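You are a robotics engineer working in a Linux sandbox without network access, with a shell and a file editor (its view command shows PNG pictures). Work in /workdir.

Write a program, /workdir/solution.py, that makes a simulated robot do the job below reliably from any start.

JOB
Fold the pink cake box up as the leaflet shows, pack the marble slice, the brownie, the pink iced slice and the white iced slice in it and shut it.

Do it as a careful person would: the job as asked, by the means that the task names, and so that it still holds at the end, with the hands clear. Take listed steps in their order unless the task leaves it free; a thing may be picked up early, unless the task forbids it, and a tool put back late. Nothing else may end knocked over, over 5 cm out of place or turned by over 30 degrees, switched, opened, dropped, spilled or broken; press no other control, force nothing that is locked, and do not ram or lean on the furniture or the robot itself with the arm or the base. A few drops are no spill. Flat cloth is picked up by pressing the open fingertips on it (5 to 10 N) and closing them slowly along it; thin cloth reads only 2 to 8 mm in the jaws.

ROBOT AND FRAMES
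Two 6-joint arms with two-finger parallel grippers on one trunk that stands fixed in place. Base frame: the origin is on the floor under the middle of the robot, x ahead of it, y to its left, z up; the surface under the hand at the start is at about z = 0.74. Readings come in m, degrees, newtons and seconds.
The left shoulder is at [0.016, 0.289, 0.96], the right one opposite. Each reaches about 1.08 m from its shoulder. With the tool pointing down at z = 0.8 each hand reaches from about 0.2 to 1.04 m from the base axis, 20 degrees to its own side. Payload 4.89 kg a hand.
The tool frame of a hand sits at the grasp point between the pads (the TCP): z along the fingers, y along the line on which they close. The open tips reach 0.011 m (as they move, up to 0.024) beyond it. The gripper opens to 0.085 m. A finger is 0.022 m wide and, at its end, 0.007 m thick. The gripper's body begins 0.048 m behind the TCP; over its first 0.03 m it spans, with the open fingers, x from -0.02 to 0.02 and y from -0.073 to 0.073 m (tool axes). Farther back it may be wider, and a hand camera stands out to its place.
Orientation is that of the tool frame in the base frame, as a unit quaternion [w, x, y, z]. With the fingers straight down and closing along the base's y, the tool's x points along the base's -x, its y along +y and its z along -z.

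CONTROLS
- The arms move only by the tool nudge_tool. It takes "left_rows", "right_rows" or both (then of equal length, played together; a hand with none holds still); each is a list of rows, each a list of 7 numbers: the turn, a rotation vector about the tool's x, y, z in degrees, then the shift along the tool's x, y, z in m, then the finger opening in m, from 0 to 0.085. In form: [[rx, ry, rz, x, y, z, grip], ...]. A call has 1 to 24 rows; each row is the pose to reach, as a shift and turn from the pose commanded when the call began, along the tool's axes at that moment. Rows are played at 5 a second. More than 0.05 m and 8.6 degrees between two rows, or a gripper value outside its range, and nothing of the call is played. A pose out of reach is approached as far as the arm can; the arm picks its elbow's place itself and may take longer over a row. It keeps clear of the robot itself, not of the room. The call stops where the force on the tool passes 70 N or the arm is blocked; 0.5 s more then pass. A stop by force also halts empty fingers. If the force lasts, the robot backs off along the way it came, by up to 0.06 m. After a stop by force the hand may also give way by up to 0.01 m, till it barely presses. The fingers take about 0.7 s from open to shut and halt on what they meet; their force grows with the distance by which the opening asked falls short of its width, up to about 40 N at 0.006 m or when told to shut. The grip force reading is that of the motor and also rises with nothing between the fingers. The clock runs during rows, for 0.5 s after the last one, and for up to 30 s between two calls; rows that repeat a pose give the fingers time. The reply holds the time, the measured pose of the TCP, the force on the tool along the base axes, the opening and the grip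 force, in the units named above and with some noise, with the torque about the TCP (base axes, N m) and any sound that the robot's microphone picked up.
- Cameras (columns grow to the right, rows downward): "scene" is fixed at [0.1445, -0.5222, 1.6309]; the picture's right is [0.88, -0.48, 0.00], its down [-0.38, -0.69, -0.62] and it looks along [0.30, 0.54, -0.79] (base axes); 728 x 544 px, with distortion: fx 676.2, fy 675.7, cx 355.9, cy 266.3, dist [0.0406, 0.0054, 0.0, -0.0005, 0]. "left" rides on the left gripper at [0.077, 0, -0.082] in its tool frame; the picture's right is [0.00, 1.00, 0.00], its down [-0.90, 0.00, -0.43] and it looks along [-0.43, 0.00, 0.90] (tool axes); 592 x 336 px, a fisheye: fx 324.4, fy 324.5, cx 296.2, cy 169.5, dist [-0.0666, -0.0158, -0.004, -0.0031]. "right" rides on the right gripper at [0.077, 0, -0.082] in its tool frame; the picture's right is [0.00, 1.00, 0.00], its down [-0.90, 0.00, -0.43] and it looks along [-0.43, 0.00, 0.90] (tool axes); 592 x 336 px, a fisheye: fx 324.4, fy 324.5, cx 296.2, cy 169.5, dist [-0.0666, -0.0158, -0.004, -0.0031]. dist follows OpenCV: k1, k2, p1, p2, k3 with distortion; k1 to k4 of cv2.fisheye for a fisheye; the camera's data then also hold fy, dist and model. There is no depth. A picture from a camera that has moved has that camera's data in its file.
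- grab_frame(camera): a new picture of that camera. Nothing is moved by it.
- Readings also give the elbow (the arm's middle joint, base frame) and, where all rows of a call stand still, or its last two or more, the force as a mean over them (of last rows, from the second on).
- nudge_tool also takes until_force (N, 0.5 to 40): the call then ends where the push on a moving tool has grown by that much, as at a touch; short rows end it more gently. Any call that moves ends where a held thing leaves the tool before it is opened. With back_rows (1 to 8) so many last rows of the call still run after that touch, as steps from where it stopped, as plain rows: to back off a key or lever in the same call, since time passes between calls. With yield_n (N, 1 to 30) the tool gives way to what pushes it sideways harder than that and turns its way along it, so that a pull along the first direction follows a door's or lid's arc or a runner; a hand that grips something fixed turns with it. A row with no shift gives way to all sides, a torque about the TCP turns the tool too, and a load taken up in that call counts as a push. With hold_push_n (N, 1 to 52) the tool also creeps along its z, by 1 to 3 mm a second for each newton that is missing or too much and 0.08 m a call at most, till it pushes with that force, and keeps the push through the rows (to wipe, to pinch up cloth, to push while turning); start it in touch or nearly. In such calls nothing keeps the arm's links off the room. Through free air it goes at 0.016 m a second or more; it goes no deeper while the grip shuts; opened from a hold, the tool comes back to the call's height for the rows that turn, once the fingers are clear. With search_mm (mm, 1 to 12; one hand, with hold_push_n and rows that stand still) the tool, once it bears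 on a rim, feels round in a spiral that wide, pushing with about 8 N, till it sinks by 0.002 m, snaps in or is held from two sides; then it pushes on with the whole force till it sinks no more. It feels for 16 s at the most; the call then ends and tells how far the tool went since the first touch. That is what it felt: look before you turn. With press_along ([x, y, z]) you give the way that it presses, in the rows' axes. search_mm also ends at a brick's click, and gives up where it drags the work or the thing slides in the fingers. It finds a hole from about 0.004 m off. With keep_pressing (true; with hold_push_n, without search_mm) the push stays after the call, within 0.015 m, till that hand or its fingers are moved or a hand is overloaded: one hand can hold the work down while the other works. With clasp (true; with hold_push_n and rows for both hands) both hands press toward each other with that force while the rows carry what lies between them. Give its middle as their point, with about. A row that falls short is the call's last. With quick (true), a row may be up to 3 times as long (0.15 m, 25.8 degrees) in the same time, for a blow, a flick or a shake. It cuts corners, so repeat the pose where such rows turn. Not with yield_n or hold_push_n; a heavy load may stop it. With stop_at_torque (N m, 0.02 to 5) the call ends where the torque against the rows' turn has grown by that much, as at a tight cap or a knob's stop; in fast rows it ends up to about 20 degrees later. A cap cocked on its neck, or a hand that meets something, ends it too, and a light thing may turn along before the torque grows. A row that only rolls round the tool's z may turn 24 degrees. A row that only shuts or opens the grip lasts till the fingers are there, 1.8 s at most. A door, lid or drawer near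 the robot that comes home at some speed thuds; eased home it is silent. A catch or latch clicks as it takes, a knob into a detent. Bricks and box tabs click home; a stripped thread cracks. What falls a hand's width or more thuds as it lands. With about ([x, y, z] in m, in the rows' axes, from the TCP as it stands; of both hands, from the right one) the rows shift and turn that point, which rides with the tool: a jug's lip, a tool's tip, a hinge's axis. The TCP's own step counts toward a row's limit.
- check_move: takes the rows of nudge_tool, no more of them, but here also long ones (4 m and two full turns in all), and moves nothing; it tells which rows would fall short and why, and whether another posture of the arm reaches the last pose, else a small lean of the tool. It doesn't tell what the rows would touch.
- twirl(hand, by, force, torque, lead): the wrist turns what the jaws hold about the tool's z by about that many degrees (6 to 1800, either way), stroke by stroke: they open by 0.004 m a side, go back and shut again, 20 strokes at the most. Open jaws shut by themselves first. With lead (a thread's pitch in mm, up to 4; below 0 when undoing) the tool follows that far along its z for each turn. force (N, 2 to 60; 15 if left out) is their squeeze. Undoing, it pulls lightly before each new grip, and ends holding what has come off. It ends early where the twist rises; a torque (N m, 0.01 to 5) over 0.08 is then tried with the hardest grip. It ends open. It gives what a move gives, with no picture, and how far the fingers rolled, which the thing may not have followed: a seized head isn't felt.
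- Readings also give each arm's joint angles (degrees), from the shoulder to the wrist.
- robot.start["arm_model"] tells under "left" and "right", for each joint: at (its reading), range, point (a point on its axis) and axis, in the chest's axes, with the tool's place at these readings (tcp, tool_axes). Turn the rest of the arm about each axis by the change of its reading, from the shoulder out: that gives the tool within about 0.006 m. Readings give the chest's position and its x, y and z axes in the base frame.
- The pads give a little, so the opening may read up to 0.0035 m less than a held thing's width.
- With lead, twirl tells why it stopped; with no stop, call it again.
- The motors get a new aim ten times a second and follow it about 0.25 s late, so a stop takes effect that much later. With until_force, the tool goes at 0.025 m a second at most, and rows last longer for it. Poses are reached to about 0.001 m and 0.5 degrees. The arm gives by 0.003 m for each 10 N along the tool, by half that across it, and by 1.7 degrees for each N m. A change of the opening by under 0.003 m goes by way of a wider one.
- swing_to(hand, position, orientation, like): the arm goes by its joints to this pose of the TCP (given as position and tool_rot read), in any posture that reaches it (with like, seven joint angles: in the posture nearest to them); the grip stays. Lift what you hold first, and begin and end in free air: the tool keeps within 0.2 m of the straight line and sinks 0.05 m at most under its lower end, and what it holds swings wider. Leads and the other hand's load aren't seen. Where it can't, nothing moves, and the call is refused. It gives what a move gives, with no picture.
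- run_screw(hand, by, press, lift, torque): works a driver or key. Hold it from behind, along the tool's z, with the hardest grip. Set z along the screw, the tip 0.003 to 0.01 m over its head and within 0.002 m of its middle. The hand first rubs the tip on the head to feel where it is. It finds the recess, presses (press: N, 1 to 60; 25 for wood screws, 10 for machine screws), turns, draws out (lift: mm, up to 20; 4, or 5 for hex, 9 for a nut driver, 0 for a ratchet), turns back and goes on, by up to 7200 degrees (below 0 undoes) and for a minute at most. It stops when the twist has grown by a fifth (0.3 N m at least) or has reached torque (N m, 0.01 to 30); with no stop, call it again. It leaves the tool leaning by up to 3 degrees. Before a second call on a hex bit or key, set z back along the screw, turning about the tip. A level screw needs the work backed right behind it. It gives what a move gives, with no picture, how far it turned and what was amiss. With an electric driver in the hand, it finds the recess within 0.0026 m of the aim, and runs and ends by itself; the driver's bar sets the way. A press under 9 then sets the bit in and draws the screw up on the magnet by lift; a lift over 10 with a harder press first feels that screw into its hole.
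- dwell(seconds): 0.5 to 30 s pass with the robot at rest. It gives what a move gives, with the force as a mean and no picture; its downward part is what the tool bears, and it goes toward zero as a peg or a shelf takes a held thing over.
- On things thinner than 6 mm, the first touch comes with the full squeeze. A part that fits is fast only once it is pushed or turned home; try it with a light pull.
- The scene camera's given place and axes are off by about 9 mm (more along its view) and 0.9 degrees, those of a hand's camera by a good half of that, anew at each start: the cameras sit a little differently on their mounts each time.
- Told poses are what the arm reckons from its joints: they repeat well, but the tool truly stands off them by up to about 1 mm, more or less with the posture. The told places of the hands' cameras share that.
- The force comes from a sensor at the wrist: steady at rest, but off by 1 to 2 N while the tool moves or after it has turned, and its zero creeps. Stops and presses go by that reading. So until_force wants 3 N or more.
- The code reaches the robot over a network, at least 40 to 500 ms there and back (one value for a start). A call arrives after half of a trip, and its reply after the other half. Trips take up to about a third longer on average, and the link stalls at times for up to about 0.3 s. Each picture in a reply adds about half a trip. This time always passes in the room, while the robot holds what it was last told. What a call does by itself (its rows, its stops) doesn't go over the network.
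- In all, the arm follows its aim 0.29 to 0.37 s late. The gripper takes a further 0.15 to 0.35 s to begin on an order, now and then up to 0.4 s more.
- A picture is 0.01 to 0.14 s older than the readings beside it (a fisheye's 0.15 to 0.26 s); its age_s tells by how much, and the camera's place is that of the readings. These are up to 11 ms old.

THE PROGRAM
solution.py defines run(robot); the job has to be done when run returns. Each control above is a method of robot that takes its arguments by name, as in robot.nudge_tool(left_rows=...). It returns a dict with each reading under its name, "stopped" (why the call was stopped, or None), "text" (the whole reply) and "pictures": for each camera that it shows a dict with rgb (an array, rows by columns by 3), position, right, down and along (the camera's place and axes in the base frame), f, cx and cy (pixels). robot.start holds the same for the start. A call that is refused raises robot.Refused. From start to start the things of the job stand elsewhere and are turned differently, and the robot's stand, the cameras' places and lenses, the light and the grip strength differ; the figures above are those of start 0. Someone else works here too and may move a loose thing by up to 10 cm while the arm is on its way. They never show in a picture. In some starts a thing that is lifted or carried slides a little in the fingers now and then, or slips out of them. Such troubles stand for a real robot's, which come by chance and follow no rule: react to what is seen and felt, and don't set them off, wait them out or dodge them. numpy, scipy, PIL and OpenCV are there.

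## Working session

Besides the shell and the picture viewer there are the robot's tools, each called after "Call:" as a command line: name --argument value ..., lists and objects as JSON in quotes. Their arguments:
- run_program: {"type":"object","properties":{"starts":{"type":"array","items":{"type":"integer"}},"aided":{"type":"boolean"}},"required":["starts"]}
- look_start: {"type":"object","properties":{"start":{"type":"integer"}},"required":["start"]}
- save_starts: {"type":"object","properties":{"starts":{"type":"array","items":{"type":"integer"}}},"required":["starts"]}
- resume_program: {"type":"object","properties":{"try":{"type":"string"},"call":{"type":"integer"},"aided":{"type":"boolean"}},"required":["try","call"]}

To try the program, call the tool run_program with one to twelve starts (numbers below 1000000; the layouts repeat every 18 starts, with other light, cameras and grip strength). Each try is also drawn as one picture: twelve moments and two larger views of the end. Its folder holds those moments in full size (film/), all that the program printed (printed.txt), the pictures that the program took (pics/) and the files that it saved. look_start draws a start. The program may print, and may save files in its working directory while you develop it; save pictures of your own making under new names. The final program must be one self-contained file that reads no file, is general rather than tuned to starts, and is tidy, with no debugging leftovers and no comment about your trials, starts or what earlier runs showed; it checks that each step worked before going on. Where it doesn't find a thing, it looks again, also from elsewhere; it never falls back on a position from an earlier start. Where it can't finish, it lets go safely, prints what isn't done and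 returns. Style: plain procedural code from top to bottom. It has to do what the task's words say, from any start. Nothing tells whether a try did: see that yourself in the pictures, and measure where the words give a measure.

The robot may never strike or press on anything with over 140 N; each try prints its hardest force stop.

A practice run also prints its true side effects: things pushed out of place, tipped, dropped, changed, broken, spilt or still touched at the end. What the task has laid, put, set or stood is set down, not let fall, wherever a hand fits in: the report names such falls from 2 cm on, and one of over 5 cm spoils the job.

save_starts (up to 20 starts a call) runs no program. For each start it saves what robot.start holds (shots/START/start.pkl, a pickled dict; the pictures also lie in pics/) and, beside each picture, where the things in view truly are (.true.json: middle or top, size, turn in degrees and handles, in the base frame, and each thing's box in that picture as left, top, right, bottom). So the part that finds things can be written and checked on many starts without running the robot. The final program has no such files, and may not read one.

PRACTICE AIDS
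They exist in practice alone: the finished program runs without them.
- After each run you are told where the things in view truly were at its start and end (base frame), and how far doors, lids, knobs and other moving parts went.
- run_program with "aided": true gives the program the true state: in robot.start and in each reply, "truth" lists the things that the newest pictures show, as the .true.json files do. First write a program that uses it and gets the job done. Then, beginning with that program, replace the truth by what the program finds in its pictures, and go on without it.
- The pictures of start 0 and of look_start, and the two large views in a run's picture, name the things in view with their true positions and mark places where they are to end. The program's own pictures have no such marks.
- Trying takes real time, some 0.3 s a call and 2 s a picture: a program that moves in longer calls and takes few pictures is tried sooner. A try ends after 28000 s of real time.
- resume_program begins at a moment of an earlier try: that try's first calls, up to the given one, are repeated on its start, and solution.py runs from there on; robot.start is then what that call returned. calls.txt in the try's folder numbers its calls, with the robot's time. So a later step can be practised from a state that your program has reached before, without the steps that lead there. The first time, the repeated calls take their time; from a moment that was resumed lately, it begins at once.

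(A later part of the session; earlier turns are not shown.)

Call:
run_program --starts '[138,144,145,146,150,151,152,156,160,165,166,167]'

```text
start 138: the program ran to its end; ended at 655 s after 322 calls; force stops 0; side effects: none; picture: runs/100_start138/film.png
truly, at the start (base frame, m): pink cake box middle [0.431, 0.224, 0.741], turned -107.0 degrees; marble slice middle [0.477, -0.259, 0.755], turned 88.0 degrees; pink cake box inside top [0.432, 0.223, 0.742], turned -107.0 degrees; brownie middle [0.479, -0.175, 0.755], turned 88.0 degrees; pink iced slice middle [0.379, -0.172, 0.755], turned 88.0 degrees; white iced slice middle [0.377, -0.256, 0.755], turned 88.0 degrees; pink cake box back wall middle [0.518, 0.198, 0.741], turned to -0.0 degrees (shut 90.0, open 0.0); pink cake box lid middle [0.601, 0.173, 0.741], turned to 0.0 degrees (shut 90.0, open 0.0); pink cake box right lid wing middle [0.573, 0.064, 0.741], turned to 0.0 degrees (shut 90.0, open 0.0); pink cake box right back ear middle [0.482, 0.081, 0.741], turned to 0.0 degrees (shut 90.0, open 0.0); pink cake box lid flap middle [0.681, 0.149, 0.741], turned to -0.0 degrees (shut 90.0, open 0.0); pink cake box right side middle [0.396, 0.106, 0.741], turned to -0.0 degrees (shut 90.0, open 0.0); pink cake box left lid wing middle [0.636, 0.279, 0.741], turned to 0.0 degrees (shut 90.0, open 0.0); pink cake box left back ear middle [0.552, 0.315, 0.741], turned to 0.0 degrees (shut 90.0, open 0.0); pink cake box left side middle [0.466, 0.341, 0.741], turned to -0.0 degrees (shut 90.0, open 0.0); pink cake box front wall middle [0.344, 0.249, 0.741], turned to -0.0 degrees (shut 90.0, open 0.0)
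truly, at the end (base frame, m): pink cake box right lid wing middle [0.417, 0.051, 0.772], turned to 93.4 degrees (shut 90.0, open 0.0); pink cake box left lid wing middle [0.419, 0.233, 0.772], turned to 93.7 degrees (shut 90.0, open 0.0); pink cake box lid middle [0.421, 0.142, 0.792], turned to 93.1 degrees (shut 90.0, open 0.0); pink cake box right side middle [0.414, 0.046, 0.767], turned to 89.5 degrees (shut 90.0, open 0.0); pink cake box left side middle [0.416, 0.238, 0.767], turned to 89.5 degrees (shut 90.0, open 0.0); pink cake box wall top middle [0.353, 0.143, 0.793], turned to 84.7 degrees (shut 90.0, open 0.0); pink cake box back wall middle [0.481, 0.141, 0.767], turned to 87.7 degrees (shut 90.0, open 0.0); pink cake box lid flap middle [0.359, 0.143, 0.769], turned to 86.7 degrees (shut 90.0, open 0.0); pink cake box inner wall middle [0.355, 0.143, 0.768], turned to 94.5 degrees (shut 90.0, open 0.0); pink cake box front wall middle [0.35, 0.143, 0.767], turned to 89.5 degrees (shut 90.0, open 0.0); cake finger tray middle [0.428, -0.215, 0.745], turned 88.0 degrees
truly, parts that move: pink cake box back wall turns from 90 (shut) to 0 (open) degrees: -0 at the start, -2.4 to 87.7 on the way, 87.7 at the end; pink cake box lid turns from 90 (shut) to 0 (open) degrees: 0 at the start, -0.9 to 93.3 on the way, 93.1 at the end; pink cake box right lid wing turns from 90 (shut) to 0 (open) degrees: 0 at the start, 0 to 159.9 on the way, 93.4 at the end; pink cake box right back ear turns from 90 (shut) to 0 (open) degrees: 0 at the start, -8.8 to 158.1 on the way, 89.5 at the end; pink cake box lid flap turns from 90 (shut) to 0 (open) degrees: -0 at the start, -0.2 to 123.9 on the way, 86.7 at the end; pink cake box right side turns from 90 (shut)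 to 0 (open) degrees: -0 at the start, -0 to 142 on the way, 89.5 at the end; pink cake box left lid wing turns from 90 (shut) to 0 (open) degrees: 0 at the start, 0 to 160.5 on the way, 93.7 at the end; pink cake box left back ear turns from 90 (shut) to 0 (open) degrees: 0 at the start, -11.4 to 156.4 on the way, 89.5 at the end

start 144: the program ran to its end; ended at 614 s after 315 calls; force stops 0; side effects: none; picture: runs/100_start144/film.png
truly, at the start (base frame, m): pink cake box middle [0.409, 0.124, 0.741], turned -104.0 degrees; marble slice middle [0.393, -0.274, 0.755], turned -45.0 degrees; pink cake box inside top [0.41, 0.124, 0.742], turned -104.0 degrees; brownie middle [0.453, -0.333, 0.755], turned -45.0 degrees; pink iced slice middle [0.523, -0.262, 0.755], turned -45.0 degrees; white iced slice middle [0.463, -0.203, 0.755], turned -45.0 degrees; pink cake box lid flap middle [0.662, 0.059, 0.741], turned to -0.0 degrees (shut 90.0, open 0.0); pink cake box lid middle [0.581, 0.08, 0.741], turned to -0.0 degrees (shut 90.0, open 0.0); pink cake box right lid wing middle [0.556, -0.029, 0.741], turned to 0.0 degrees (shut 90.0, open 0.0); pink cake box left lid wing middle [0.612, 0.188, 0.741], turned to 0.0 degrees (shut 90.0, open 0.0); pink cake box back wall middle [0.497, 0.102, 0.741], turned to -0.0 degrees (shut 90.0, open 0.0); box leaflet middle [0.9, 0.09, 0.873], turned -88.0 degrees; pink cake box right back ear middle [0.466, -0.016, 0.741], turned to 0.0 degrees (shut 90.0, open 0.0); pink cake box left back ear middle [0.527, 0.22, 0.741], turned to 0.0 degrees (shut 90.0, open 0.0); cake finger tray middle [0.458, -0.268, 0.745], turned -45.0 degrees; pink cake box right side middle [0.379, 0.006,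 0.741], turned to 0.0 degrees (shut 90.0, open 0.0)
truly, at the end (base frame, m): pink cake box right lid wing middle [0.417, 0.05, 0.774], turned to 94.4 degrees (shut 90.0, open 0.0); pink cake box left lid wing middle [0.418, 0.232, 0.774], turned to 93.3 degrees (shut 90.0, open 0.0); pink cake box lid middle [0.421, 0.141, 0.793], turned to 92.1 degrees (shut 90.0, open 0.0); pink cake box right side middle [0.415, 0.044, 0.767], turned to 89.4 degrees (shut 90.0, open 0.0); pink cake box left side middle [0.416, 0.237, 0.767], turned to 89.4 degrees (shut 90.0, open 0.0); pink cake box back wall middle [0.481, 0.14, 0.767], turned to 87.7 degrees (shut 90.0, open 0.0); pink cake box wall top middle [0.353, 0.141, 0.793], turned to 84.3 degrees (shut 90.0, open 0.0); pink cake box lid flap middle [0.359, 0.141, 0.771], turned to 87.8 degrees (shut 90.0, open 0.0); pink cake box inner wall middle [0.356, 0.141, 0.768], turned to 94.9 degrees (shut 90.0, open 0.0); pink cake box front wall middle [0.351, 0.141, 0.767], turned to 89.5 degrees (shut 90.0, open 0.0); cake finger tray middle [0.458, -0.268, 0.745], turned -45.0 degrees
truly, parts that move: pink cake box lid flap turns from 90 (shut) to 0 (open) degrees: -0 at the start, -0.1 to 128.8 on the way, 87.8 at the end; pink cake box lid turns from 90 (shut) to 0 (open) degrees: -0 at the start, -1 to 92.4 on the way, 92.1 at the end; pink cake box right lid wing turns from 90 (shut) to 0 (open) degrees: 0 at the start, 0 to 161.6 on the way, 94.4 at the end; pink cake box left lid wing turns from 90 (shut) to 0 (open) degrees: 0 at the start, -0.1 to 159.8 on the way, 93.3 at the end; pink cake box back wall turns from 90 (shut) to 0 (open) degrees: -0 at the start, -2.4 to 87.7 on the way, 87.7 at the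 end; pink cake box right back ear turns from 90 (shut) to 0 (open) degrees: 0 at the start, -9.1 to 157.8 on the way, 89.5 at the end; pink cake box left back ear turns from 90 (shut) to 0 (open) degrees: 0 at the start, -9.4 to 158 on the way, 89.5 at the end; pink cake box right side turns from 90 (shut) to 0 (open) degrees: 0 at the start, 0 to 142.2 on the way, 89.4 at the end

start 145: the program ran to its end; ended at 553 s after 304 calls; force stops 0; side effects: none; picture: runs/100_start145/film.png
truly, at the start (base frame, m): pink cake box middle [0.379, 0.144, 0.741], turned -96.0 degrees; marble slice middle [0.378, -0.107, 0.755], turned -161.0 degrees; pink cake box inside top [0.381, 0.143, 0.742], turned -96.0 degrees; brownie middle [0.299, -0.134, 0.755], turned -161.0 degrees; pink iced slice middle [0.331, -0.229, 0.755], turned -161.0 degrees; white iced slice middle [0.411, -0.202, 0.755], turned -161.0 degrees; box leaflet middle [0.864, 0.23, 0.873], turned -86.0 degrees; pink cake box left lid wing middle [0.571, 0.236, 0.741], turned to 0.0 degrees (shut 90.0, open 0.0); pink cake box lid flap middle [0.639, 0.117, 0.741], turned to -0.0 degrees (shut 90.0, open 0.0); pink cake box lid middle [0.556, 0.125, 0.741], turned to 0.0 degrees (shut 90.0, open 0.0); pink cake box left back ear middle [0.481, 0.255, 0.741], turned to 0.0 degrees (shut 90.0, open 0.0); pink cake box back wall middle [0.47, 0.134, 0.741], turned to -0.0 degrees (shut 90.0, open 0.0); pink cake box right lid wing middle [0.548, 0.013, 0.741], turned to 0.0 degrees (shut 90.0, open 0.0); pink cake box left side middle [0.392, 0.265, 0.741], turned to -0.0 degrees (shut 90.0, open 0.0); pink cake box right back ear middle [0.456, 0.013, 0.741], turned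 to 0.0 degrees (shut 90.0, open 0.0); churn bridge middle [0.531, -0.715, 0.793], turned -90.0 degrees
truly, at the end (base frame, m): pink cake box right lid wing middle [0.43, 0.075, 0.773], turned to 94.3 degrees (shut 90.0, open 0.0); pink cake box lid middle [0.435, 0.166, 0.793], turned to 92.2 degrees (shut 90.0, open 0.0); pink cake box left lid wing middle [0.433, 0.258, 0.773], turned to 93.3 degrees (shut 90.0, open 0.0); pink cake box right side middle [0.428, 0.07, 0.767], turned to 89.4 degrees (shut 90.0, open 0.0); pink cake box left side middle [0.431, 0.263, 0.767], turned to 89.4 degrees (shut 90.0, open 0.0); pink cake box back wall middle [0.495, 0.165, 0.767], turned to 87.7 degrees (shut 90.0, open 0.0); pink cake box wall top middle [0.367, 0.167, 0.793], turned to 85.3 degrees (shut 90.0, open 0.0); pink cake box lid flap middle [0.373, 0.167, 0.771], turned to 87.6 degrees (shut 90.0, open 0.0); pink cake box inner wall middle [0.369, 0.167, 0.768], turned to 93.8 degrees (shut 90.0, open 0.0); pink cake box front wall middle [0.364, 0.167, 0.767], turned to 89.5 degrees (shut 90.0, open 0.0); cake finger tray middle [0.355, -0.168, 0.745], turned -161.0 degrees; box leaflet middle [0.864, 0.23, 0.873], turned -86.0 degrees
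truly, parts that move: pink cake box left lid wing turns from 90 (shut) to 0 (open) degrees: 0 at the start, -0.1 to 160.2 on the way, 93.3 at the end; pink cake box lid flap turns from 90 (shut) to 0 (open) degrees: -0 at the start, -0.2 to 126.3 on the way, 87.6 at the end; pink cake box lid turns from 90 (shut) to 0 (open) degrees: 0 at the start, -1.1 to 92.6 on the way, 92.2 at the end; pink cake box left back ear turns from 90 (shut) to 0 (open) degrees: 0 at the start, -9.9 to 157 on the way, 89.5 at the end; pink cake box back wall turns from 90 (shut) to 0 (open) degrees: -0 at the start, -2.4 to 87.7 on the way, 87.7 at the end; pink cake box right lid wing turns from 90 (shut) to 0 (open) degrees: 0 at the start, 0 to 161.8 on the way, 94.3 at the end; pink cake box left side turns from 90 (shut) to 0 (open) degrees: -0 at the start, -0 to 142.4 on the way, 89.4 at the end; pink cake box right back ear turns from 90 (shut) to 0 (open) degrees: 0 at the start, -8.3 to 157.5 on the way, 89.5 at the end

start 146: the program ran to its end; ended at 602 s after 312 calls; force stops 0; side effects: none; picture: runs/100_start146/film.png
truly, at the start (base frame, m): pink cake box middle [0.513, 0.165, 0.741], turned -90.0 degrees; marble slice middle [0.541, -0.116, 0.755], turned -173.0 degrees; pink cake box inside top [0.514, 0.165, 0.742], turned -90.0 degrees; brownie middle [0.458, -0.126, 0.755], turned -173.0 degrees; pink iced slice middle [0.469, -0.225, 0.755], turned -173.0 degrees; white iced slice middle [0.553, -0.216, 0.755], turned -173.0 degrees; pink cake box back wall middle [0.604, 0.165, 0.741], turned to -0.0 degrees (shut 90.0, open 0.0); pink cake box right side middle [0.512, 0.043, 0.741], turned to -0.0 degrees (shut 90.0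, open 0.0); pink cake box right back ear middle [0.602, 0.043, 0.741], turned to 0.0 degrees (shut 90.0, open 0.0); pink cake box front wall middle [0.422, 0.166, 0.741], turned to -0.0 degrees (shut 90.0, open 0.0); pink cake box right front ear middle [0.421, 0.044, 0.741], turned to -0.0 degrees (shut 90.0, open 0.0); pink cake box lid middle [0.691, 0.165, 0.741], turned to 0.0 degrees (shut 90.0, open 0.0); pink cake box right lid wing middle [0.693, 0.052, 0.741], turned to 0.0 degrees (shut 90.0, open 0.0); pink cake box wall top middle [0.394, 0.166, 0.741], turned to -0.0 degrees (shut 90.0, open 0.0); pink cake box left side middle [0.514, 0.288, 0.741], turned to -0.0 degrees (shut 90.0, open 0.0); pink cake box left back ear middle [0.604, 0.287, 0.741], turned to 0.0 degrees (shut 90.0, open 0.0)
truly, at the end (base frame, m): pink cake box right lid wing middle [0.419, 0.051, 0.773], turned to 94.4 degrees (shut 90.0, open 0.0); pink cake box left lid wing middle [0.42, 0.233, 0.773], turned to 92.3 degrees (shut 90.0, open 0.0); pink cake box lid middle [0.423, 0.141, 0.793], turned to 92.3 degrees (shut 90.0, open 0.0); pink cake box right side middle [0.417, 0.045, 0.767], turned to 89.4 degrees (shut 90.0, open 0.0); pink cake box left side middle [0.418, 0.238, 0.767], turned to 89.4 degrees (shut 90.0, open 0.0); pink cake box back wall middle [0.483, 0.141, 0.767], turned to 87.7 degrees (shut 90.0, open 0.0); pink cake box wall top middle [0.355, 0.142, 0.793], turned to 84.3 degrees (shut 90.0, open 0.0); pink cake box lid flap middle [0.361, 0.142, 0.771], turned to 87.6 degrees (shut 90.0, open 0.0); pink cake box inner wall middle [0.358, 0.142, 0.768], turned to 94.9 degrees (shut 90.0, open 0.0); pink cake box front wall middle [0.353, 0.142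, 0.767], turned to 89.5 degrees (shut 90.0, open 0.0); cake finger tray middle [0.505, -0.171, 0.745], turned -173.0 degrees
truly, parts that move: pink cake box back wall turns from 90 (shut) to 0 (open) degrees: -0 at the start, -2.3 to 87.7 on the way, 87.7 at the end; pink cake box right side turns from 90 (shut) to 0 (open) degrees: -0 at the start, -0 to 142.2 on the way, 89.4 at the end; pink cake box right back ear turns from 90 (shut) to 0 (open) degrees: 0 at the start, -9.1 to 156.4 on the way, 89.5 at the end; pink cake box front wall turns from 90 (shut) to 0 (open) degrees: -0 at the start, -0.1 to 90.5 on the way, 89.5 at the end; pink cake box right front ear turns from 90 (shut) to 0 (open) degrees: -0 at the start, -9.1 to 146.4 on the way, 89.6 at the end; pink cake box lid turns from 90 (shut) to 0 (open) degrees: 0 at the start, -0.9 to 92.6 on the way, 92.3 at the end; pink cake box right lid wing turns from 90 (shut) to 0 (open) degrees: 0 at the start, 0 to 161.9 on the way, 94.4 at the end; pink cake box wall top turns from 90 (shut) to 0 (open) degrees: -0 at the start, -0 to 89.2 on the way, 84.3 at the end

start 150: the program ran to its end; ended at 612 s after 312 calls; force stops 0; side effects: none; picture: runs/100_start150/film.png
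truly, at the start (base frame, m): pink cake box middle [0.376, 0.255, 0.741], turned -106.0 degrees; marble slice middle [0.445, -0.188, 0.755], turned 120.0 degrees; pink cake box inside top [0.378, 0.254, 0.742], turned -106.0 degrees; brownie middle [0.403, -0.116, 0.755], turned 120.0 degrees; pink iced slice middle [0.316, -0.166, 0.755], turned 120.0 degrees; white iced slice middle [0.359, -0.239, 0.755], turned 120.0 degrees; box leaflet middle [0.852, 0.284, 0.873], turned -87.0 degrees; pink cake box left lid wing middle [0.581, 0.312, 0.741], turned to 0.0 degrees (shut 90.0, open 0.0); pink cake box lid flap middle [0.627, 0.183, 0.741], turned to -0.0 degrees (shut 90.0, open 0.0); pink cake box lid middle [0.547, 0.205, 0.741], turned to 0.0 degrees (shut 90.0, open 0.0); pink cake box left back ear middle [0.497, 0.347, 0.741], turned to 0.0 degrees (shut 90.0, open 0.0); pink cake box back wall middle [0.464, 0.23, 0.741], turned to -0.0 degrees (shut 90.0, open 0.0); cake finger tray middle [0.381, -0.177, 0.745], turned 120.0 degrees; pink cake box right lid wing middle [0.519, 0.097, 0.741], turned to 0.0 degrees (shut 90.0, open 0.0); pink cake box left side middle [0.41, 0.372, 0.741], turned to -0.0 degrees (shut 90.0, open 0.0); blue stoneware crock middle [0.829, 0.645, 0.8], turned -90.0 degrees
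truly, at the end (base frame, m): pink cake box right lid wing middle [0.424, 0.058, 0.773], turned to 93.0 degrees (shut 90.0, open 0.0); pink cake box lid middle [0.434, 0.149, 0.793], turned to 92.3 degrees (shut 90.0, open 0.0); pink cake box left lid wing middle [0.437, 0.24, 0.773], turned to 93.7 degrees (shut 90.0, open 0.0); pink cake box right side middle [0.421, 0.054, 0.767], turned to 89.4 degrees (shut 90.0, open 0.0); pink cake box left side middle [0.435, 0.246, 0.767], turned to 89.4 degrees (shut 90.0, open 0.0); pink cake box back wall middle [0.494, 0.145, 0.767], turned to 87.7 degrees (shut 90.0, open 0.0); pink cake box wall top middle [0.366, 0.154, 0.793], turned to 85.9 degrees (shut 90.0, open 0.0); pink cake box lid flap middle [0.372, 0.154, 0.771], turned to 87.6 degrees (shut 90.0, open 0.0); pink cake box inner wall middle [0.369, 0.154, 0.768], turned to 93.3 degrees (shut 90.0, open 0.0); pink cake box front wall middle [0.363, 0.154, 0.767], turned to 89.5 degrees (shut 90.0, open 0.0); cake finger tray middle [0.381, -0.177, 0.745], turned 120.0 degrees; box leaflet middle [0.852, 0.284, 0.873], turned -87.0 degrees
truly, parts that move: pink cake box left lid wing turns from 90 (shut) to 0 (open) degrees: 0 at the start, 0 to 160.5 on the way, 93.7 at the end; pink cake box lid flap turns from 90 (shut) to 0 (open) degrees: -0 at the start, -0.2 to 125.1 on the way, 87.6 at the end; pink cake box lid turns from 90 (shut) to 0 (open) degrees: 0 at the start, -0.9 to 92.6 on the way, 92.3 at the end; pink cake box left back ear turns from 90 (shut) to 0 (open) degrees: 0 at the start, -10.7 to 157 on the way, 89.5 at the end; pink cake box back wall turns from 90 (shut) to 0 (open) degrees: -0 at the start, -2.4 to 87.7 on the way, 87.7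 at the end; pink cake box right lid wing turns from 90 (shut) to 0 (open) degrees: 0 at the start, 0 to 159.3 on the way, 93 at the end; pink cake box left side turns from 90 (shut) to 0 (open) degrees: -0 at the start, -0 to 142.9 on the way, 89.4 at the end; pink cake box right back ear turns from 90 (shut) to 0 (open) degrees: 0 at the start, -7.8 to 156.6 on the way, 89.5 at the end

start 151: the program ran to its end; ended at 681 s after 312 calls; force stops 0; side effects: none; picture: runs/100_start151/film.png
truly, at the start (base frame, m): pink cake box middle [0.508, 0.181, 0.741], turned -91.0 degrees; marble slice middle [0.457, -0.132, 0.755], turned -170.0 degrees; pink cake box inside top [0.509, 0.181, 0.742], turned -91.0 degrees; brownie middle [0.375, -0.147, 0.755], turned -170.0 degrees; pink iced slice middle [0.393, -0.246, 0.755], turned -170.0 degrees; white iced slice middle [0.475, -0.23, 0.755], turned -170.0 degrees; cake finger tray middle [0.425, -0.189, 0.745], turned -170.0 degrees; pink cake box lid middle [0.686, 0.179, 0.741], turned to 0.0 degrees (shut 90.0, open 0.0); pink cake box back wall middle [0.599, 0.18, 0.741], turned to -0.0 degrees (shut 90.0, open 0.0); pink cake box left lid wing middle [0.691, 0.291, 0.741], turned to 0.0 degrees (shut 90.0, open 0.0); pink cake box right lid wing middle [0.688, 0.067, 0.741], turned to 0.0 degrees (shut 90.0, open 0.0); pink cake box lid flap middle [0.769, 0.178, 0.741], turned to -0.0 degrees (shut 90.0, open 0.0); pink cake box left back ear middle [0.6, 0.302, 0.741], turned to 0.0 degrees (shut 90.0, open 0.0); pink cake box right back ear middle [0.596, 0.058, 0.741], turned to 0.0 degrees (shut 90.0, open 0.0); pink cake box left side middle [0.51, 0.303, 0.741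], turned to -0.0 degrees (shut 90.0, open 0.0); pink cake box right side middle [0.506, 0.059, 0.741], turned to -0.0 degrees (shut 90.0, open 0.0)
truly, at the end (base frame, m): pink cake box right lid wing middle [0.419, 0.049, 0.773], turned to 93.3 degrees (shut 90.0, open 0.0); pink cake box lid middle [0.423, 0.141, 0.792], turned to 92.9 degrees (shut 90.0, open 0.0); pink cake box right side middle [0.417, 0.045, 0.767], turned to 89.5 degrees (shut 90.0, open 0.0); pink cake box left lid wing middle [0.42, 0.232, 0.773], turned to 94.6 degrees (shut 90.0, open 0.0); pink cake box left side middle [0.418, 0.237, 0.767], turned to 89.5 degrees (shut 90.0, open 0.0); pink cake box back wall middle [0.483, 0.14, 0.767], turned to 87.7 degrees (shut 90.0, open 0.0); pink cake box wall top middle [0.355, 0.141, 0.793], turned to 85.5 degrees (shut 90.0, open 0.0); pink cake box lid flap middle [0.361, 0.141, 0.769], turned to 86.9 degrees (shut 90.0, open 0.0); pink cake box inner wall middle [0.358, 0.141, 0.768], turned to 93.7 degrees (shut 90.0, open 0.0); pink cake box front wall middle [0.353, 0.141, 0.767], turned to 89.5 degrees (shut 90.0, open 0.0); cake finger tray middle [0.425, -0.189, 0.745], turned -170.0 degrees
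truly, parts that move: pink cake box lid turns from 90 (shut) to 0 (open) degrees: 0 at the start, -1.1 to 93.4 on the way, 92.9 at the end; pink cake box back wall turns from 90 (shut) to 0 (open) degrees: -0 at the start, -2.4 to 87.7 on the way, 87.7 at the end; pink cake box left lid wing turns from 90 (shut) to 0 (open) degrees: 0 at the start, -0.1 to 161.6 on the way, 94.6 at the end; pink cake box right lid wing turns from 90 (shut) to 0 (open) degrees: 0 at the start, 0 to 159.8 on the way, 93.3 at the end; pink cake box lid flap turns from 90 (shut) to 0 (open) degrees: -0 at the start, -0.1 to 125.5 on the way, 86.9 at the end; pink cake box left back ear turns from 90 (shut) to 0 (open) degrees: 0 at the start, -7.9 to 155.8 on the way, 89.5 at the end; pink cake box right back ear turns from 90 (shut) to 0 (open) degrees: 0 at the start, -7.8 to 156.2 on the way, 89.5 at the end; pink cake box left side turns from 90 (shut) to 0 (open) degrees: -0 at the start, -0 to 141.5 on the way, 89.5 at the end

start 152: the program ran to its end; ended at 559 s after 307 calls; force stops 0; side effects: none; picture: runs/100_start152/film.png
truly, at the start (base frame, m): pink cake box middle [0.362, 0.046, 0.741], turned -112.0 degrees; marble slice middle [0.393, -0.334, 0.756], turned 13.0 degrees; pink cake box inside top [0.363, 0.046, 0.742], turned -112.0 degrees; brownie middle [0.475, -0.316, 0.756], turned 13.0 degrees; pink iced slice middle [0.453, -0.218, 0.757], turned 13.0 degrees; white iced slice middle [0.371, -0.237, 0.757], turned 13.0 degrees; pink cake box left lid wing middle [0.571, 0.083, 0.741], turned to 0.0 degrees (shut 90.0, open 0.0); pink cake box lid middle [0.527, -0.02, 0.741], turned to 0.0 degrees (shut 90.0, open 0.0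); pink cake box left back ear middle [0.49, 0.126, 0.741], turned to 0.0 degrees (shut 90.0, open 0.0); pink cake box lid flap middle [0.604, -0.051, 0.741], turned to 0.0 degrees (shut 90.0, open 0.0); pink cake box back wall middle [0.446, 0.012, 0.741], turned to -0.0 degrees (shut 90.0, open 0.0); cake finger tray middle [0.423, -0.276, 0.746], turned 13.0 degrees; pink cake box left side middle [0.407, 0.159, 0.741], turned to 0.0 degrees (shut 90.0, open 0.0); pink cake box right lid wing middle [0.488, -0.125, 0.741], turned to -0.2 degrees (shut 90.0, open 0.0); box leaflet middle [0.867, 0.113, 0.873], turned -91.0 degrees; pink cake box right back ear middle [0.4, -0.1, 0.741], turned to 0.0 degrees (shut 90.0, open 0.0)
truly, at the end (base frame, m): pink cake box middle [0.434, 0.133, 0.741], turned -93.0 degrees; pink cake box right lid wing middle [0.431, 0.042, 0.773], turned to 94.2 degrees (shut 90.0, open 0.0); pink cake box lid middle [0.44, 0.133, 0.793], turned to 92.2 degrees (shut 90.0, open 0.0); pink cake box left lid wing middle [0.442, 0.224, 0.773], turned to 93.6 degrees (shut 90.0, open 0.0); pink cake box right side middle [0.428, 0.037, 0.767], turned to 89.4 degrees (shut 90.0, open 0.0); pink cake box left side middle [0.44, 0.229, 0.767], turned to 89.4 degrees (shut 90.0, open 0.0); pink cake box back wall middle [0.5, 0.129, 0.767], turned to 87.7 degrees (shut 90.0, open 0.0); pink cake box wall top middle [0.372, 0.137, 0.793], turned to 85.9 degrees (shut 90.0, open 0.0); pink cake box lid flap middle [0.378, 0.137, 0.771], turned to 87.6 degrees (shut 90.0, open 0.0); pink cake box inner wall middle [0.375, 0.137, 0.768], turned to 93.3 degrees (shut 90.0, open 0.0); pink cake box front wall middle [0.369, 0.137, 0.767], turned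 to 89.5 degrees (shut 90.0, open 0.0); cake finger tray middle [0.423, -0.276, 0.745], turned 13.0 degrees; box leaflet middle [0.867, 0.113, 0.873], turned -91.0 degrees
truly, parts that move: pink cake box left lid wing turns from 90 (shut) to 0 (open) degrees: 0 at the start, -0.1 to 160.8 on the way, 93.6 at the end; pink cake box lid turns from 90 (shut) to 0 (open) degrees: 0 at the start, -1.2 to 92.4 on the way, 92.2 at the end; pink cake box left back ear turns from 90 (shut) to 0 (open) degrees: 0 at the start, -8.8 to 156 on the way, 89.5 at the end; pink cake box lid flap turns from 90 (shut) to 0 (open) degrees: 0 at the start, -0.1 to 125.9 on the way, 87.6 at the end; pink cake box back wall turns from 90 (shut) to 0 (open) degrees: -0 at the start, -2.2 to 87.7 on the way, 87.7 at the end; pink cake box left side turns from 90 (shut) to 0 (open) degrees: 0 at the start, 0 to 142 on the way, 89.4 at the end; pink cake box right lid wing turns from 90 (shut) to 0 (open) degrees: -0.2 at the start, -0.2 to 161.5 on the way, 94.2 at the end; pink cake box right back ear turns from 90 (shut) to 0 (open) degrees: 0 at the start, -10.9 to 158.2 on the way, 89.5 at the end

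start 156: the program ran to its end; ended at 632 s after 320 calls; force stops 0; side effects: none; picture: runs/100_start156/film.png
truly, at the start (base frame, m): pink cake box middle [0.431, 0.224, 0.741], turned -107.0 degrees; marble slice middle [0.477, -0.259, 0.755], turned 88.0 degrees; pink cake box inside top [0.432, 0.223, 0.742], turned -107.0 degrees; brownie middle [0.479, -0.175, 0.755], turned 88.0 degrees; pink iced slice middle [0.379, -0.172, 0.755], turned 88.0 degrees; white iced slice middle [0.377, -0.256, 0.755], turned 88.0 degrees; pink cake box back wall middle [0.518, 0.198, 0.741], turned to -0.0 degrees (shut 90.0, open 0.0); pink cake box lid middle [0.601, 0.173, 0.741], turned to 0.0 degrees (shut 90.0, open 0.0); cake finger tray middle [0.428, -0.215, 0.745], turned 88.0 degrees; pink cake box right back ear middle [0.482, 0.081, 0.741], turned to 0.0 degrees (shut 90.0, open 0.0); pink cake box right lid wing middle [0.573, 0.064, 0.741], turned to 0.0 degrees (shut 90.0, open 0.0); pink cake box lid flap middle [0.681, 0.149, 0.741], turned to -0.0 degrees (shut 90.0, open 0.0); pink cake box left back ear middle [0.552, 0.315, 0.741], turned to 0.0 degrees (shut 90.0, open 0.0); pink cake box left lid wing middle [0.636, 0.279, 0.741], turned to 0.0 degrees (shut 90.0, open 0.0); pink cake box right side middle [0.396, 0.106, 0.741], turned to -0.0 degrees (shut 90.0, open 0.0); pink cake box left side middle [0.466, 0.341, 0.741], turned to -0.0 degrees (shut 90.0, open 0.0)
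truly, at the end (base frame, m): pink cake box middle [0.42, 0.14, 0.741], turned -91.0 degrees; pink cake box right lid wing middle [0.422, 0.048, 0.774], turned to 93.6 degrees (shut 90.0, open 0.0); pink cake box left lid wing middle [0.423, 0.231, 0.774], turned to 93.5 degrees (shut 90.0, open 0.0); pink cake box lid middle [0.426, 0.14, 0.793], turned to 91.8 degrees (shut 90.0, open 0.0); pink cake box right side middle [0.419, 0.043, 0.767], turned to 89.7 degrees (shut 90.0, open 0.0); pink cake box left side middle [0.421, 0.236, 0.767], turned to 89.4 degrees (shut 90.0, open 0.0); pink cake box back wall middle [0.486, 0.139, 0.767], turned to 87.7 degrees (shut 90.0, open 0.0); pink cake box wall top middle [0.358, 0.14, 0.793], turned to 86.1 degrees (shut 90.0, open 0.0); pink cake box lid flap middle [0.364, 0.14, 0.772], turned to 88.0 degrees (shut 90.0, open 0.0); pink cake box inner wall middle [0.361, 0.14, 0.768], turned to 93.1 degrees (shut 90.0, open 0.0); pink cake box front wall middle [0.356, 0.14, 0.767], turned to 89.5 degrees (shut 90.0, open 0.0); cake finger tray middle [0.428, -0.215, 0.745], turned 88.0 degrees
truly, parts that move: pink cake box back wall turns from 90 (shut) to 0 (open) degrees: -0 at the start, -2.3 to 87.7 on the way, 87.7 at the end; pink cake box lid turns from 90 (shut) to 0 (open) degrees: 0 at the start, -1.2 to 92.1 on the way, 91.8 at the end; pink cake box right back ear turns from 90 (shut) to 0 (open) degrees: 0 at the start, -7.5 to 157.1 on the way, 89.5 at the end; pink cake box right lid wing turns from 90 (shut) to 0 (open) degrees: 0 at the start, 0 to 160.1 on the way, 93.6 at the end; pink cake box lid flap turns from 90 (shut) to 0 (open) degrees: -0 at the start, -0.2 to 126.1 on the way, 88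 at the end; pink cake box left back ear turns from 90 (shut) to 0 (open) degrees: 0 at the start, -6.9 to 155.5 on the way, 89.5 at the end; pink cake box left lid wing turns from 90 (shut) to 0 (open) degrees: 0 at the start, -0.1 to 160.9 on the way, 93.5 at the end; pink cake box right side turns from 90 (shut) to 0 (open) degrees: -0 at the start, -0 to 141.4 on the way, 89.7 at the end

start 160: the program ran to its end; ended at 598 s after 318 calls; force stops 0; side effects: none; picture: runs/100_start160/film.png
truly, at the start (base frame, m): pink cake box middle [0.357, 0.141, 0.741], turned -58.0 degrees; marble slice middle [0.343, -0.175, 0.755], turned -115.0 degrees; pink cake box inside top [0.358, 0.142, 0.742], turned -58.0 degrees; brownie middle [0.307, -0.251, 0.755], turned -115.0 degrees; pink iced slice middle [0.397, -0.294, 0.755], turned -115.0 degrees; white iced slice middle [0.433, -0.218, 0.755], turned -115.0 degrees; pink cake box right back ear middle [0.497, 0.085, 0.741], turned to 0.0 degrees (shut 90.0, open 0.0); pink cake box right lid wing middle [0.57, 0.141, 0.741], turned to 0.0 degrees (shut 90.0, open 0.0); pink cake box right side middle [0.42, 0.037, 0.741], turned to -0.0 degrees (shut 90.0, open 0.0); pink cake box lid middle [0.508, 0.234, 0.741], turned to -0.0 degrees (shut 90.0, open 0.0); pink cake box back wall middle [0.434, 0.189, 0.741], turned to -0.0 degrees (shut 90.0, open 0.0); pink cake box lid flap middle [0.579, 0.278, 0.741], turned to -0.0 degrees (shut 90.0, open 0.0); pink cake box right front ear middle [0.342, -0.01, 0.741], turned to -0.0 degrees (shut 90.0, open 0.0); box leaflet middle [0.851, 0.223, 0.873], turned -92.0 degrees; pink cake box left lid wing middle [0.452, 0.332,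 0.741], turned to 0.0 degrees (shut 90.0, open 0.0); pink cake box front wall middle [0.279, 0.094, 0.741], turned to -0.0 degrees (shut 90.0, open 0.0)
truly, at the end (base frame, m): pink cake box middle [0.419, 0.139, 0.741], turned -87.0 degrees; pink cake box right lid wing middle [0.425, 0.048, 0.774], turned to 94.2 degrees (shut 90.0, open 0.0); pink cake box lid middle [0.425, 0.139, 0.794], turned to 91.7 degrees (shut 90.0, open 0.0); pink cake box left lid wing middle [0.417, 0.23, 0.774], turned to 94.1 degrees (shut 90.0, open 0.0); pink cake box right side middle [0.423, 0.042, 0.767], turned to 89.4 degrees (shut 90.0, open 0.0); pink cake box left side middle [0.415, 0.235, 0.767], turned to 89.4 degrees (shut 90.0, open 0.0); pink cake box back wall middle [0.485, 0.141, 0.767], turned to 87.7 degrees (shut 90.0, open 0.0); pink cake box wall top middle [0.357, 0.136, 0.793], turned to 87.6 degrees (shut 90.0, open 0.0); pink cake box lid flap middle [0.363, 0.136, 0.772], turned to 88.1 degrees (shut 90.0, open 0.0); pink cake box inner wall middle [0.359, 0.136, 0.768], turned to 91.6 degrees (shut 90.0, open 0.0); pink cake box front wall middle [0.354, 0.136, 0.767], turned to 89.5 degrees (shut 90.0, open 0.0); cake finger tray middle [0.37, -0.234, 0.745], turned -115.0 degrees; box leaflet middle [0.851, 0.223, 0.873], turned -92.0 degrees
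truly, parts that move: pink cake box right back ear turns from 90 (shut) to 0 (open) degrees: 0 at the start, -8.7 to 158.3 on the way, 89.5 at the end; pink cake box right lid wing turns from 90 (shut) to 0 (open) degrees: 0 at the start, 0 to 161.8 on the way, 94.2 at the end; pink cake box right side turns from 90 (shut) to 0 (open) degrees: -0 at the start, -0 to 141.8 on the way, 89.4 at the end; pink cake box lid turns from 90 (shut) to 0 (open) degrees: -0 at the start, -0.9 to 92.3 on the way, 91.7 at the end; pink cake box back wall turns from 90 (shut) to 0 (open) degrees: -0 at the start, -2.4 to 87.7 on the way, 87.7 at the end; pink cake box lid flap turns from 90 (shut) to 0 (open) degrees: -0 at the start, -0.1 to 125.1 on the way, 88.1 at the end; pink cake box right front ear turns from 90 (shut) to 0 (open) degrees: -0 at the start, -8.8 to 150.2 on the way, 89.6 at the end; pink cake box left lid wing turns from 90 (shut) to 0 (open) degrees: 0 at the start, 0 to 161.3 on the way, 94.1 at the end

start 165: the program ran to its end; ended at 574 s after 321 calls; force stops 0; side effects: none; picture: runs/100_start165/film.png
truly, at the start (base frame, m): pink cake box middle [0.478, 0.265, 0.741], turned -61.0 degrees; marble slice middle [0.571, -0.137, 0.755], turned 162.0 degrees; pink cake box inside top [0.479, 0.266, 0.742], turned -61.0 degrees; brownie middle [0.492, -0.111, 0.755], turned 162.0 degrees; pink iced slice middle [0.46, -0.206, 0.755], turned 162.0 degrees; white iced slice middle [0.54, -0.232, 0.755], turned 162.0 degrees; cake finger tray middle [0.516, -0.171, 0.745], turned 162.0 degrees; pink cake box right lid wing middle [0.69, 0.254, 0.741], turned to 0.0 degrees (shut 90.0, open 0.0); pink cake box lid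 middle [0.634, 0.351, 0.741], turned to 0.0 degrees (shut 90.0, open 0.0); pink cake box right back ear middle [0.615, 0.202, 0.741], turned to 0.0 degrees (shut 90.0, open 0.0); pink cake box back wall middle [0.557, 0.309, 0.741], turned to -0.0 degrees (shut 90.0, open 0.0); pink cake box lid flap middle [0.706, 0.391, 0.741], turned to -0.0 degrees (shut 90.0, open 0.0); box leaflet middle [0.945, 0.286, 0.873], turned -91.0 degrees; pink cake box right side middle [0.536, 0.158, 0.741], turned to -0.0 degrees (shut 90.0, open 0.0); pink cake box left lid wing middle [0.583, 0.451, 0.741], turned to 0.0 degrees (shut 90.0, open 0.0); pink cake box left back ear middle [0.498, 0.415, 0.741], turned to 0.0 degrees (shut 90.0, open 0.0)
truly, at the end (base frame, m): pink cake box middle [0.416, 0.154, 0.741], turned -90.0 degrees; pink cake box right lid wing middle [0.418, 0.062, 0.774], turned to 93.2 degrees (shut 90.0, open 0.0); pink cake box lid middle [0.422, 0.154, 0.793], turned to 92.0 degrees (shut 90.0, open 0.0); pink cake box left lid wing middle [0.419, 0.245, 0.774], turned to 93.2 degrees (shut 90.0, open 0.0); pink cake box right side middle [0.416, 0.058, 0.767], turned to 89.4 degrees (shut 90.0, open 0.0); pink cake box left side middle [0.417, 0.25, 0.767], turned to 89.4 degrees (shut 90.0, open 0.0); pink cake box wall top middle [0.354, 0.154, 0.793], turned to 84.0 degrees (shut 90.0, open 0.0); pink cake box back wall middle [0.482, 0.154, 0.767], turned to 87.7 degrees (shut 90.0, open 0.0); pink cake box inner wall middle [0.357, 0.154, 0.768], turned to 95.2 degrees (shut 90.0, open 0.0); pink cake box front wall middle [0.351, 0.154, 0.767], turned to 89.5 degrees (shut 90.0, open 0.0); cake finger tray middle [0.516, -0.171, 0.745],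 turned 162.0 degrees
truly, parts that move: pink cake box right lid wing turns from 90 (shut) to 0 (open) degrees: 0 at the start, 0 to 160 on the way, 93.2 at the end; pink cake box lid turns from 90 (shut) to 0 (open) degrees: 0 at the start, -1.5 to 92.3 on the way, 92 at the end; pink cake box right back ear turns from 90 (shut) to 0 (open) degrees: 0 at the start, -8.5 to 158.8 on the way, 89.5 at the end; pink cake box back wall turns from 90 (shut) to 0 (open) degrees: -0 at the start, -2.4 to 87.7 on the way, 87.7 at the end; pink cake box lid flap turns from 90 (shut) to 0 (open) degrees: -0 at the start, -0.1 to 125.2 on the way, 87.8 at the end; pink cake box right side turns from 90 (shut) to 0 (open) degrees: -0 at the start, -0 to 141.7 on the way, 89.4 at the end; pink cake box left lid wing turns from 90 (shut) to 0 (open) degrees: 0 at the start, 0 to 160.1 on the way, 93.2 at the end; pink cake box left back ear turns from 90 (shut) to 0 (open) degrees: 0 at the start, -7.2 to 155.7 on the way, 89.5 at the end

start 166: the program ran to its end; ended at 592 s after 320 calls; force stops 0; side effects: none; picture: runs/100_start166/film.png
truly, at the start (base frame, m): pink cake box middle [0.373, 0.196, 0.741], turned -64.0 degrees; marble slice middle [0.384, -0.076, 0.755], turned -91.0 degrees; pink cake box inside top [0.374, 0.196, 0.742], turned -64.0 degrees; brownie middle [0.383, -0.16, 0.755], turned -91.0 degrees; pink iced slice middle [0.483, -0.162, 0.755], turned -91.0 degrees; white iced slice middle [0.484, -0.078, 0.755], turned -91.0 degrees; box leaflet middle [0.851, 0.223, 0.873], turned -90.0 degrees; pink cake box lid flap middle [0.607, 0.31, 0.741], turned to -0.0 degrees (shut 90.0, open 0.0); pink cake box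 right lid wing middle [0.585, 0.174, 0.741], turned to 0.0 degrees (shut 90.0, open 0.0); pink cake box lid middle [0.533, 0.273, 0.741], turned to 0.0 degrees (shut 90.0, open 0.0); pink cake box right back ear middle [0.507, 0.125, 0.741], turned to 0.0 degrees (shut 90.0, open 0.0); pink cake box back wall middle [0.454, 0.235, 0.741], turned to -0.0 degrees (shut 90.0, open 0.0); pink cake box left lid wing middle [0.487, 0.376, 0.741], turned to 0.0 degrees (shut 90.0, open 0.0); cake finger tray middle [0.433, -0.119, 0.745], turned -91.0 degrees; pink cake box left back ear middle [0.4, 0.344, 0.741], turned to 0.0 degrees (shut 90.0, open 0.0); pink cake box right side middle [0.426, 0.086, 0.741], turned to -0.0 degrees (shut 90.0, open 0.0)
truly, at the end (base frame, m): pink cake box right lid wing middle [0.425, 0.076, 0.773], turned to 94.2 degrees (shut 90.0, open 0.0); pink cake box left lid wing middle [0.422, 0.258, 0.773], turned to 93.3 degrees (shut 90.0, open 0.0); pink cake box lid middle [0.427, 0.167, 0.793], turned to 92.4 degrees (shut 90.0, open 0.0); pink cake box right side middle [0.423, 0.07, 0.767], turned to 89.4 degrees (shut 90.0, open 0.0); pink cake box left side middle [0.42, 0.263, 0.767], turned to 89.4 degrees (shut 90.0, open 0.0); pink cake box wall top middle [0.359, 0.166, 0.793], turned to 86.0 degrees (shut 90.0, open 0.0); pink cake box back wall middle [0.487, 0.168, 0.767], turned to 87.7 degrees (shut 90.0, open 0.0); pink cake box lid flap middle [0.365, 0.166, 0.771], turned to 87.5 degrees (shut 90.0, open 0.0); pink cake box inner wall middle [0.362, 0.166, 0.768], turned to 93.2 degrees (shut 90.0, open 0.0); pink cake box front wall middle [0.357, 0.166, 0.767], turned to 89.5 degrees (shut 90.0, open 0.0); cake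 finger tray middle [0.433, -0.119, 0.745], turned -91.0 degrees; box leaflet middle [0.851, 0.223, 0.873], turned -90.0 degrees
truly, parts that move: pink cake box lid flap turns from 90 (shut) to 0 (open) degrees: -0 at the start, -0.1 to 126 on the way, 87.5 at the end; pink cake box right lid wing turns from 90 (shut) to 0 (open) degrees: 0 at the start, 0 to 161.5 on the way, 94.2 at the end; pink cake box lid turns from 90 (shut) to 0 (open) degrees: 0 at the start, -1.1 to 92.7 on the way, 92.4 at the end; pink cake box right back ear turns from 90 (shut) to 0 (open) degrees: 0 at the start, -7.2 to 156.1 on the way, 89.5 at the end; pink cake box back wall turns from 90 (shut) to 0 (open) degrees: -0 at the start, -2.4 to 87.7 on the way, 87.7 at the end; pink cake box left lid wing turns from 90 (shut) to 0 (open) degrees: 0 at the start, 0 to 160 on the way, 93.3 at the end; pink cake box left back ear turns from 90 (shut) to 0 (open) degrees: 0 at the start, -7.4 to 157.5 on the way, 89.5 at the end; pink cake box right side turns from 90 (shut) to 0 (open) degrees: -0 at the start, -0 to 141.2 on the way, 89.4 at the end

start 167: the program ran to its end; ended at 552 s after 306 calls; force stops 0; side effects: none; picture: runs/100_start167/film.png
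truly, at the start (base frame, m): pink cake box middle [0.349, 0.169, 0.741], turned -83.0 degrees; marble slice middle [0.363, -0.08, 0.755], turned -110.0 degrees; pink cake box inside top [0.351, 0.17, 0.742], turned -83.0 degrees; brownie middle [0.334, -0.159, 0.755], turned -110.0 degrees; pink iced slice middle [0.428, -0.194, 0.755], turned -110.0 degrees; white iced slice middle [0.457, -0.115, 0.755], turned -110.0 degrees; pink cake box left lid wing middle [0.515, 0.303, 0.741], turned to 0.0 degrees (shut 90.0, open 0.0); pink cake box lid flap middle [0.608, 0.201, 0.741], turned to -0.0 degrees (shut 90.0, open 0.0); pink cake box lid middle [0.526, 0.191, 0.741], turned to -0.0 degrees (shut 90.0, open 0.0); box leaflet middle [0.86, 0.248, 0.873], turned -86.0 degrees; pink cake box left back ear middle [0.424, 0.301, 0.741], turned to 0.0 degrees (shut 90.0, open 0.0); pink cake box back wall middle [0.44, 0.18, 0.741], turned to -0.0 degrees (shut 90.0, open 0.0); cake finger tray middle [0.396, -0.137, 0.745], turned -110.0 degrees; pink cake box right lid wing middle [0.543, 0.08, 0.741], turned to 0.0 degrees (shut 90.0, open 0.0); pink cake box left side middle [0.335, 0.291, 0.741], turned to -0.0 degrees (shut 90.0, open 0.0); pink cake box right back ear middle [0.454, 0.06, 0.741], turned to 0.0 degrees (shut 90.0, open 0.0)
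truly, at the end (base frame, m): pink cake box right lid wing middle [0.428, 0.091, 0.774], turned to 94.1 degrees (shut 90.0, open 0.0); pink cake box left lid wing middle [0.428, 0.273, 0.774], turned to 93.9 degrees (shut 90.0, open 0.0); pink cake box lid middle [0.432, 0.182, 0.793], turned to 92.0 degrees (shut 90.0, open 0.0); pink cake box right side middle [0.426, 0.086, 0.767], turned to 89.4 degrees (shut 90.0, open 0.0); pink cake box left side middle [0.426, 0.278, 0.767], turned to 89.4 degrees (shut 90.0, open 0.0); pink cake box back wall middle [0.492, 0.182, 0.767], turned to 87.7 degrees (shut 90.0, open 0.0); pink cake box wall top middle [0.363, 0.182, 0.793], turned to 87.3 degrees (shut 90.0, open 0.0); pink cake box lid flap middle [0.37, 0.182, 0.772], turned to 87.8 degrees (shut 90.0, open 0.0); pink cake box inner wall middle [0.366, 0.182, 0.768], turned to 91.9 degrees (shut 90.0, open 0.0); pink cake box front wall middle [0.361, 0.182, 0.767], turned to 89.5 degrees (shut 90.0, open 0.0); cake finger tray middle [0.396, -0.137, 0.745], turned -110.0 degrees; box leaflet middle [0.86, 0.248, 0.873], turned -86.0 degrees
truly, parts that move: pink cake box left lid wing turns from 90 (shut) to 0 (open) degrees: 0 at the start, 0 to 162.1 on the way, 93.9 at the end; pink cake box lid flap turns from 90 (shut) to 0 (open) degrees: -0 at the start, -0.1 to 124.9 on the way, 87.8 at the end; pink cake box lid turns from 90 (shut) to 0 (open) degrees: -0 at the start, -1 to 92.4 on the way, 92 at the end; pink cake box left back ear turns from 90 (shut) to 0 (open) degrees: 0 at the start, -9.2 to 155.9 on the way, 89.5 at the end; pink cake box back wall turns from 90 (shut) to 0 (open) degrees: -0 at the start, -2.4 to 87.7 on the way, 87.7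 at the end; pink cake box right lid wing turns from 90 (shut) to 0 (open) degrees: 0 at the start, 0 to 161.5 on the way, 94.1 at the end; pink cake box left side turns from 90 (shut) to 0 (open) degrees: -0 at the start, -0 to 142.2 on the way, 89.4 at the end; pink cake box right back ear turns from 90 (shut) to 0 (open) degrees: 0 at the start, -7.5 to 155.5 on the way, 89.5 at the end
```

```bash
cd /workdir/runs; for r in 100_*; do echo $r printed=$(wc -c < $r/printed.txt) $(cmp ../solution.py $r/solution.py && echo same); done
python3 - <<'E'
import glob,difflib,os,cv2,numpy as np
ref=''.join(l.split()[3][0] for l in open('091_start76/calls.txt'))
ims=[]
for r in sorted(glob.glob('100_*')):
    s=''.join(l.split()[3][0] for l in open(r+'/calls.txt'))
    ops=[(t,j1+1,ref[i1:i2],s[j1:j2]) for t,i1,i2,j1,j2 in difflib.SequenceMatcher(None,ref,s,autojunk=False).get_opcodes() if t!='equal']
    print(r,' '.join('%d:-%s+%s'%(j,a,b) for t,j,a,b in ops))
    F=sorted([f for f in glob.glob(r+'/pics/*left.png')],key=lambda f:int(os.path.basename(f).split('_')[0]))
    pair=[cv2.resize(cv2.imread(f)[0:300,70:490],(322,230)) for f in (F[-4],F[-1])]
    cv2.putText(pair[0],r.split('_')[-1],(5,18),0,0.6,(0,255,255),2)
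    ims.append(np.hstack(pair))
cv2.imwrite('/workdir/w/end.png',np.vstack([np.hstack(ims[i:i+3]) for i in range(0,12,3)]))
E
cd /workdir/dev; cat b.sh; sed -n 35,110p look.py
```

```text
100_start138 printed=0 same
100_start144 printed=0 same
100_start145 printed=0 same
100_start146 printed=0 same
100_start150 printed=0 same
100_start151 printed=0 same
100_start152 printed=0 same
100_start156 printed=0 same
100_start160 printed=0 same
100_start165 printed=0 same
100_start166 printed=0 same
100_start167 printed=0 same
100_start138 165:-+dggngnnnn
100_start144 28:-ndggngnnn+ 146:-+dggngnnn 236:-+dgn
100_start145 28:-ndggngnnn+
100_start146 28:-ndggngnnn+ 143:-+nnndggng
100_start150 123:-n+
100_start151 28:-ndggngnnn+ 143:-+nnndggng
100_start152 28:-ndggngnnn+ 266:-+dgn
100_start156 152:-+nndggng
100_start160 155:-n+ 255:-+dgn 273:-+ndg
100_start165 152:-+nnndggng
100_start166 28:-+ndggngnnn 132:-nn+
100_start167 28:-ndggngnnn+ 146:-n+ 204:-+ndg
./mk.sh motion.py vision.py vision2.py look.py fold.py pack.py main.py "$@"

    box, bend, unsure = state["box"], state["bend"], dict.fromkeys(expected or (), 30.0)
    loose = {name: 4.0 for name, angle in bend.items() if angle > 5 and name not in state["fixed"]}
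    models = []
    for angles in (expected, {}) if expected else ({},):
        agreeing, stray, model = max(fitted(angles, False), fitted(angles, True), key=lambda fit: fit[0])
        if agreeing > 45 * len(views):
            models.append(model)
            if stray < 0.04:
                break
    state["box"], state["bend"] = max(models, key=lambda model: cover(views, *model), default=(box, bend))
    return bool(models)


def inspect(expected=None):
    """Both hands rise and look at the box."""
    for aside in (0.0, 0.1, 0.05):
        views = look_from(**{hand: way_over(hand, watching(hand, aside), 0.2) for hand in HANDS})
        if match_box(views, expected, (0,) if aside == 0 else (0, -40, 40)):
            return
    raise Trouble("the box is out of sight")


def box_stayed(hand):
    """Looks with a watching hand whether the box is still where it was. One view may mislead: an alarm counts only
    once, if the box has been inspected and found in the same place since."""
    def alike(a, b):
        return np.linalg.norm((a - b) / (0.004, 0.004, 2.5)) < 1

    before, bend = state["box"], dict(state["bend"])
    state["fixed"], fixed = set(PANELS), state["fixed"]
    reading = state["box"] if match_box([picture(hand)]) else np.zeros(3)
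    stayed = alike(reading, before) or any(alike(before, place) and alike(reading, alarm) for place, alarm in state["alarms"])
    state.update(bend=bend, fixed=fixed, box=before if stayed else state["box"])
    if not stayed:
        state["alarms"].append((before, reading))
    return stayed


def find_blank():
    for x, y in ((0.5, 0.24), (0.45, 0.08), (0.55, 0.38), (0.62, 0.15)):
        views = look_from(left=[room_pose("left", x, y, 0.3)], right=[room_pose("right", 0.45, -0.26, 0.28)])
        state["box"] = np.array([x - 0.06, y - 0.06, 0.0])
        if match_box(views[:1], turns=range(0, 360, 40)):
            return
    raise Trouble("the blank was not found")


def calibrate():
    """Learns how the hand cameras sit on their mounts, from views of the flat blank from several sides."""
    views = []
    for u, height, yaw in ((0.0, 0.17, 0), (-0.05, 0.2, 90), (0.11, 0.17, 140), (0.18, 0.2, 90), (0.05, 0.27, 90)):
        x, y, _ = in_room((u, 0, 0))
        views += look_from(**{hand: [room_pose(hand, x, y + SIDE[hand] * 0.11, height, -SIDE[hand] * yaw)] for hand in HANDS})
    match_box(views)
    if fit_box(views, {}, True) < 60 * len(views):
        raise Trouble("the blank's outline was not made out")
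    return views
```

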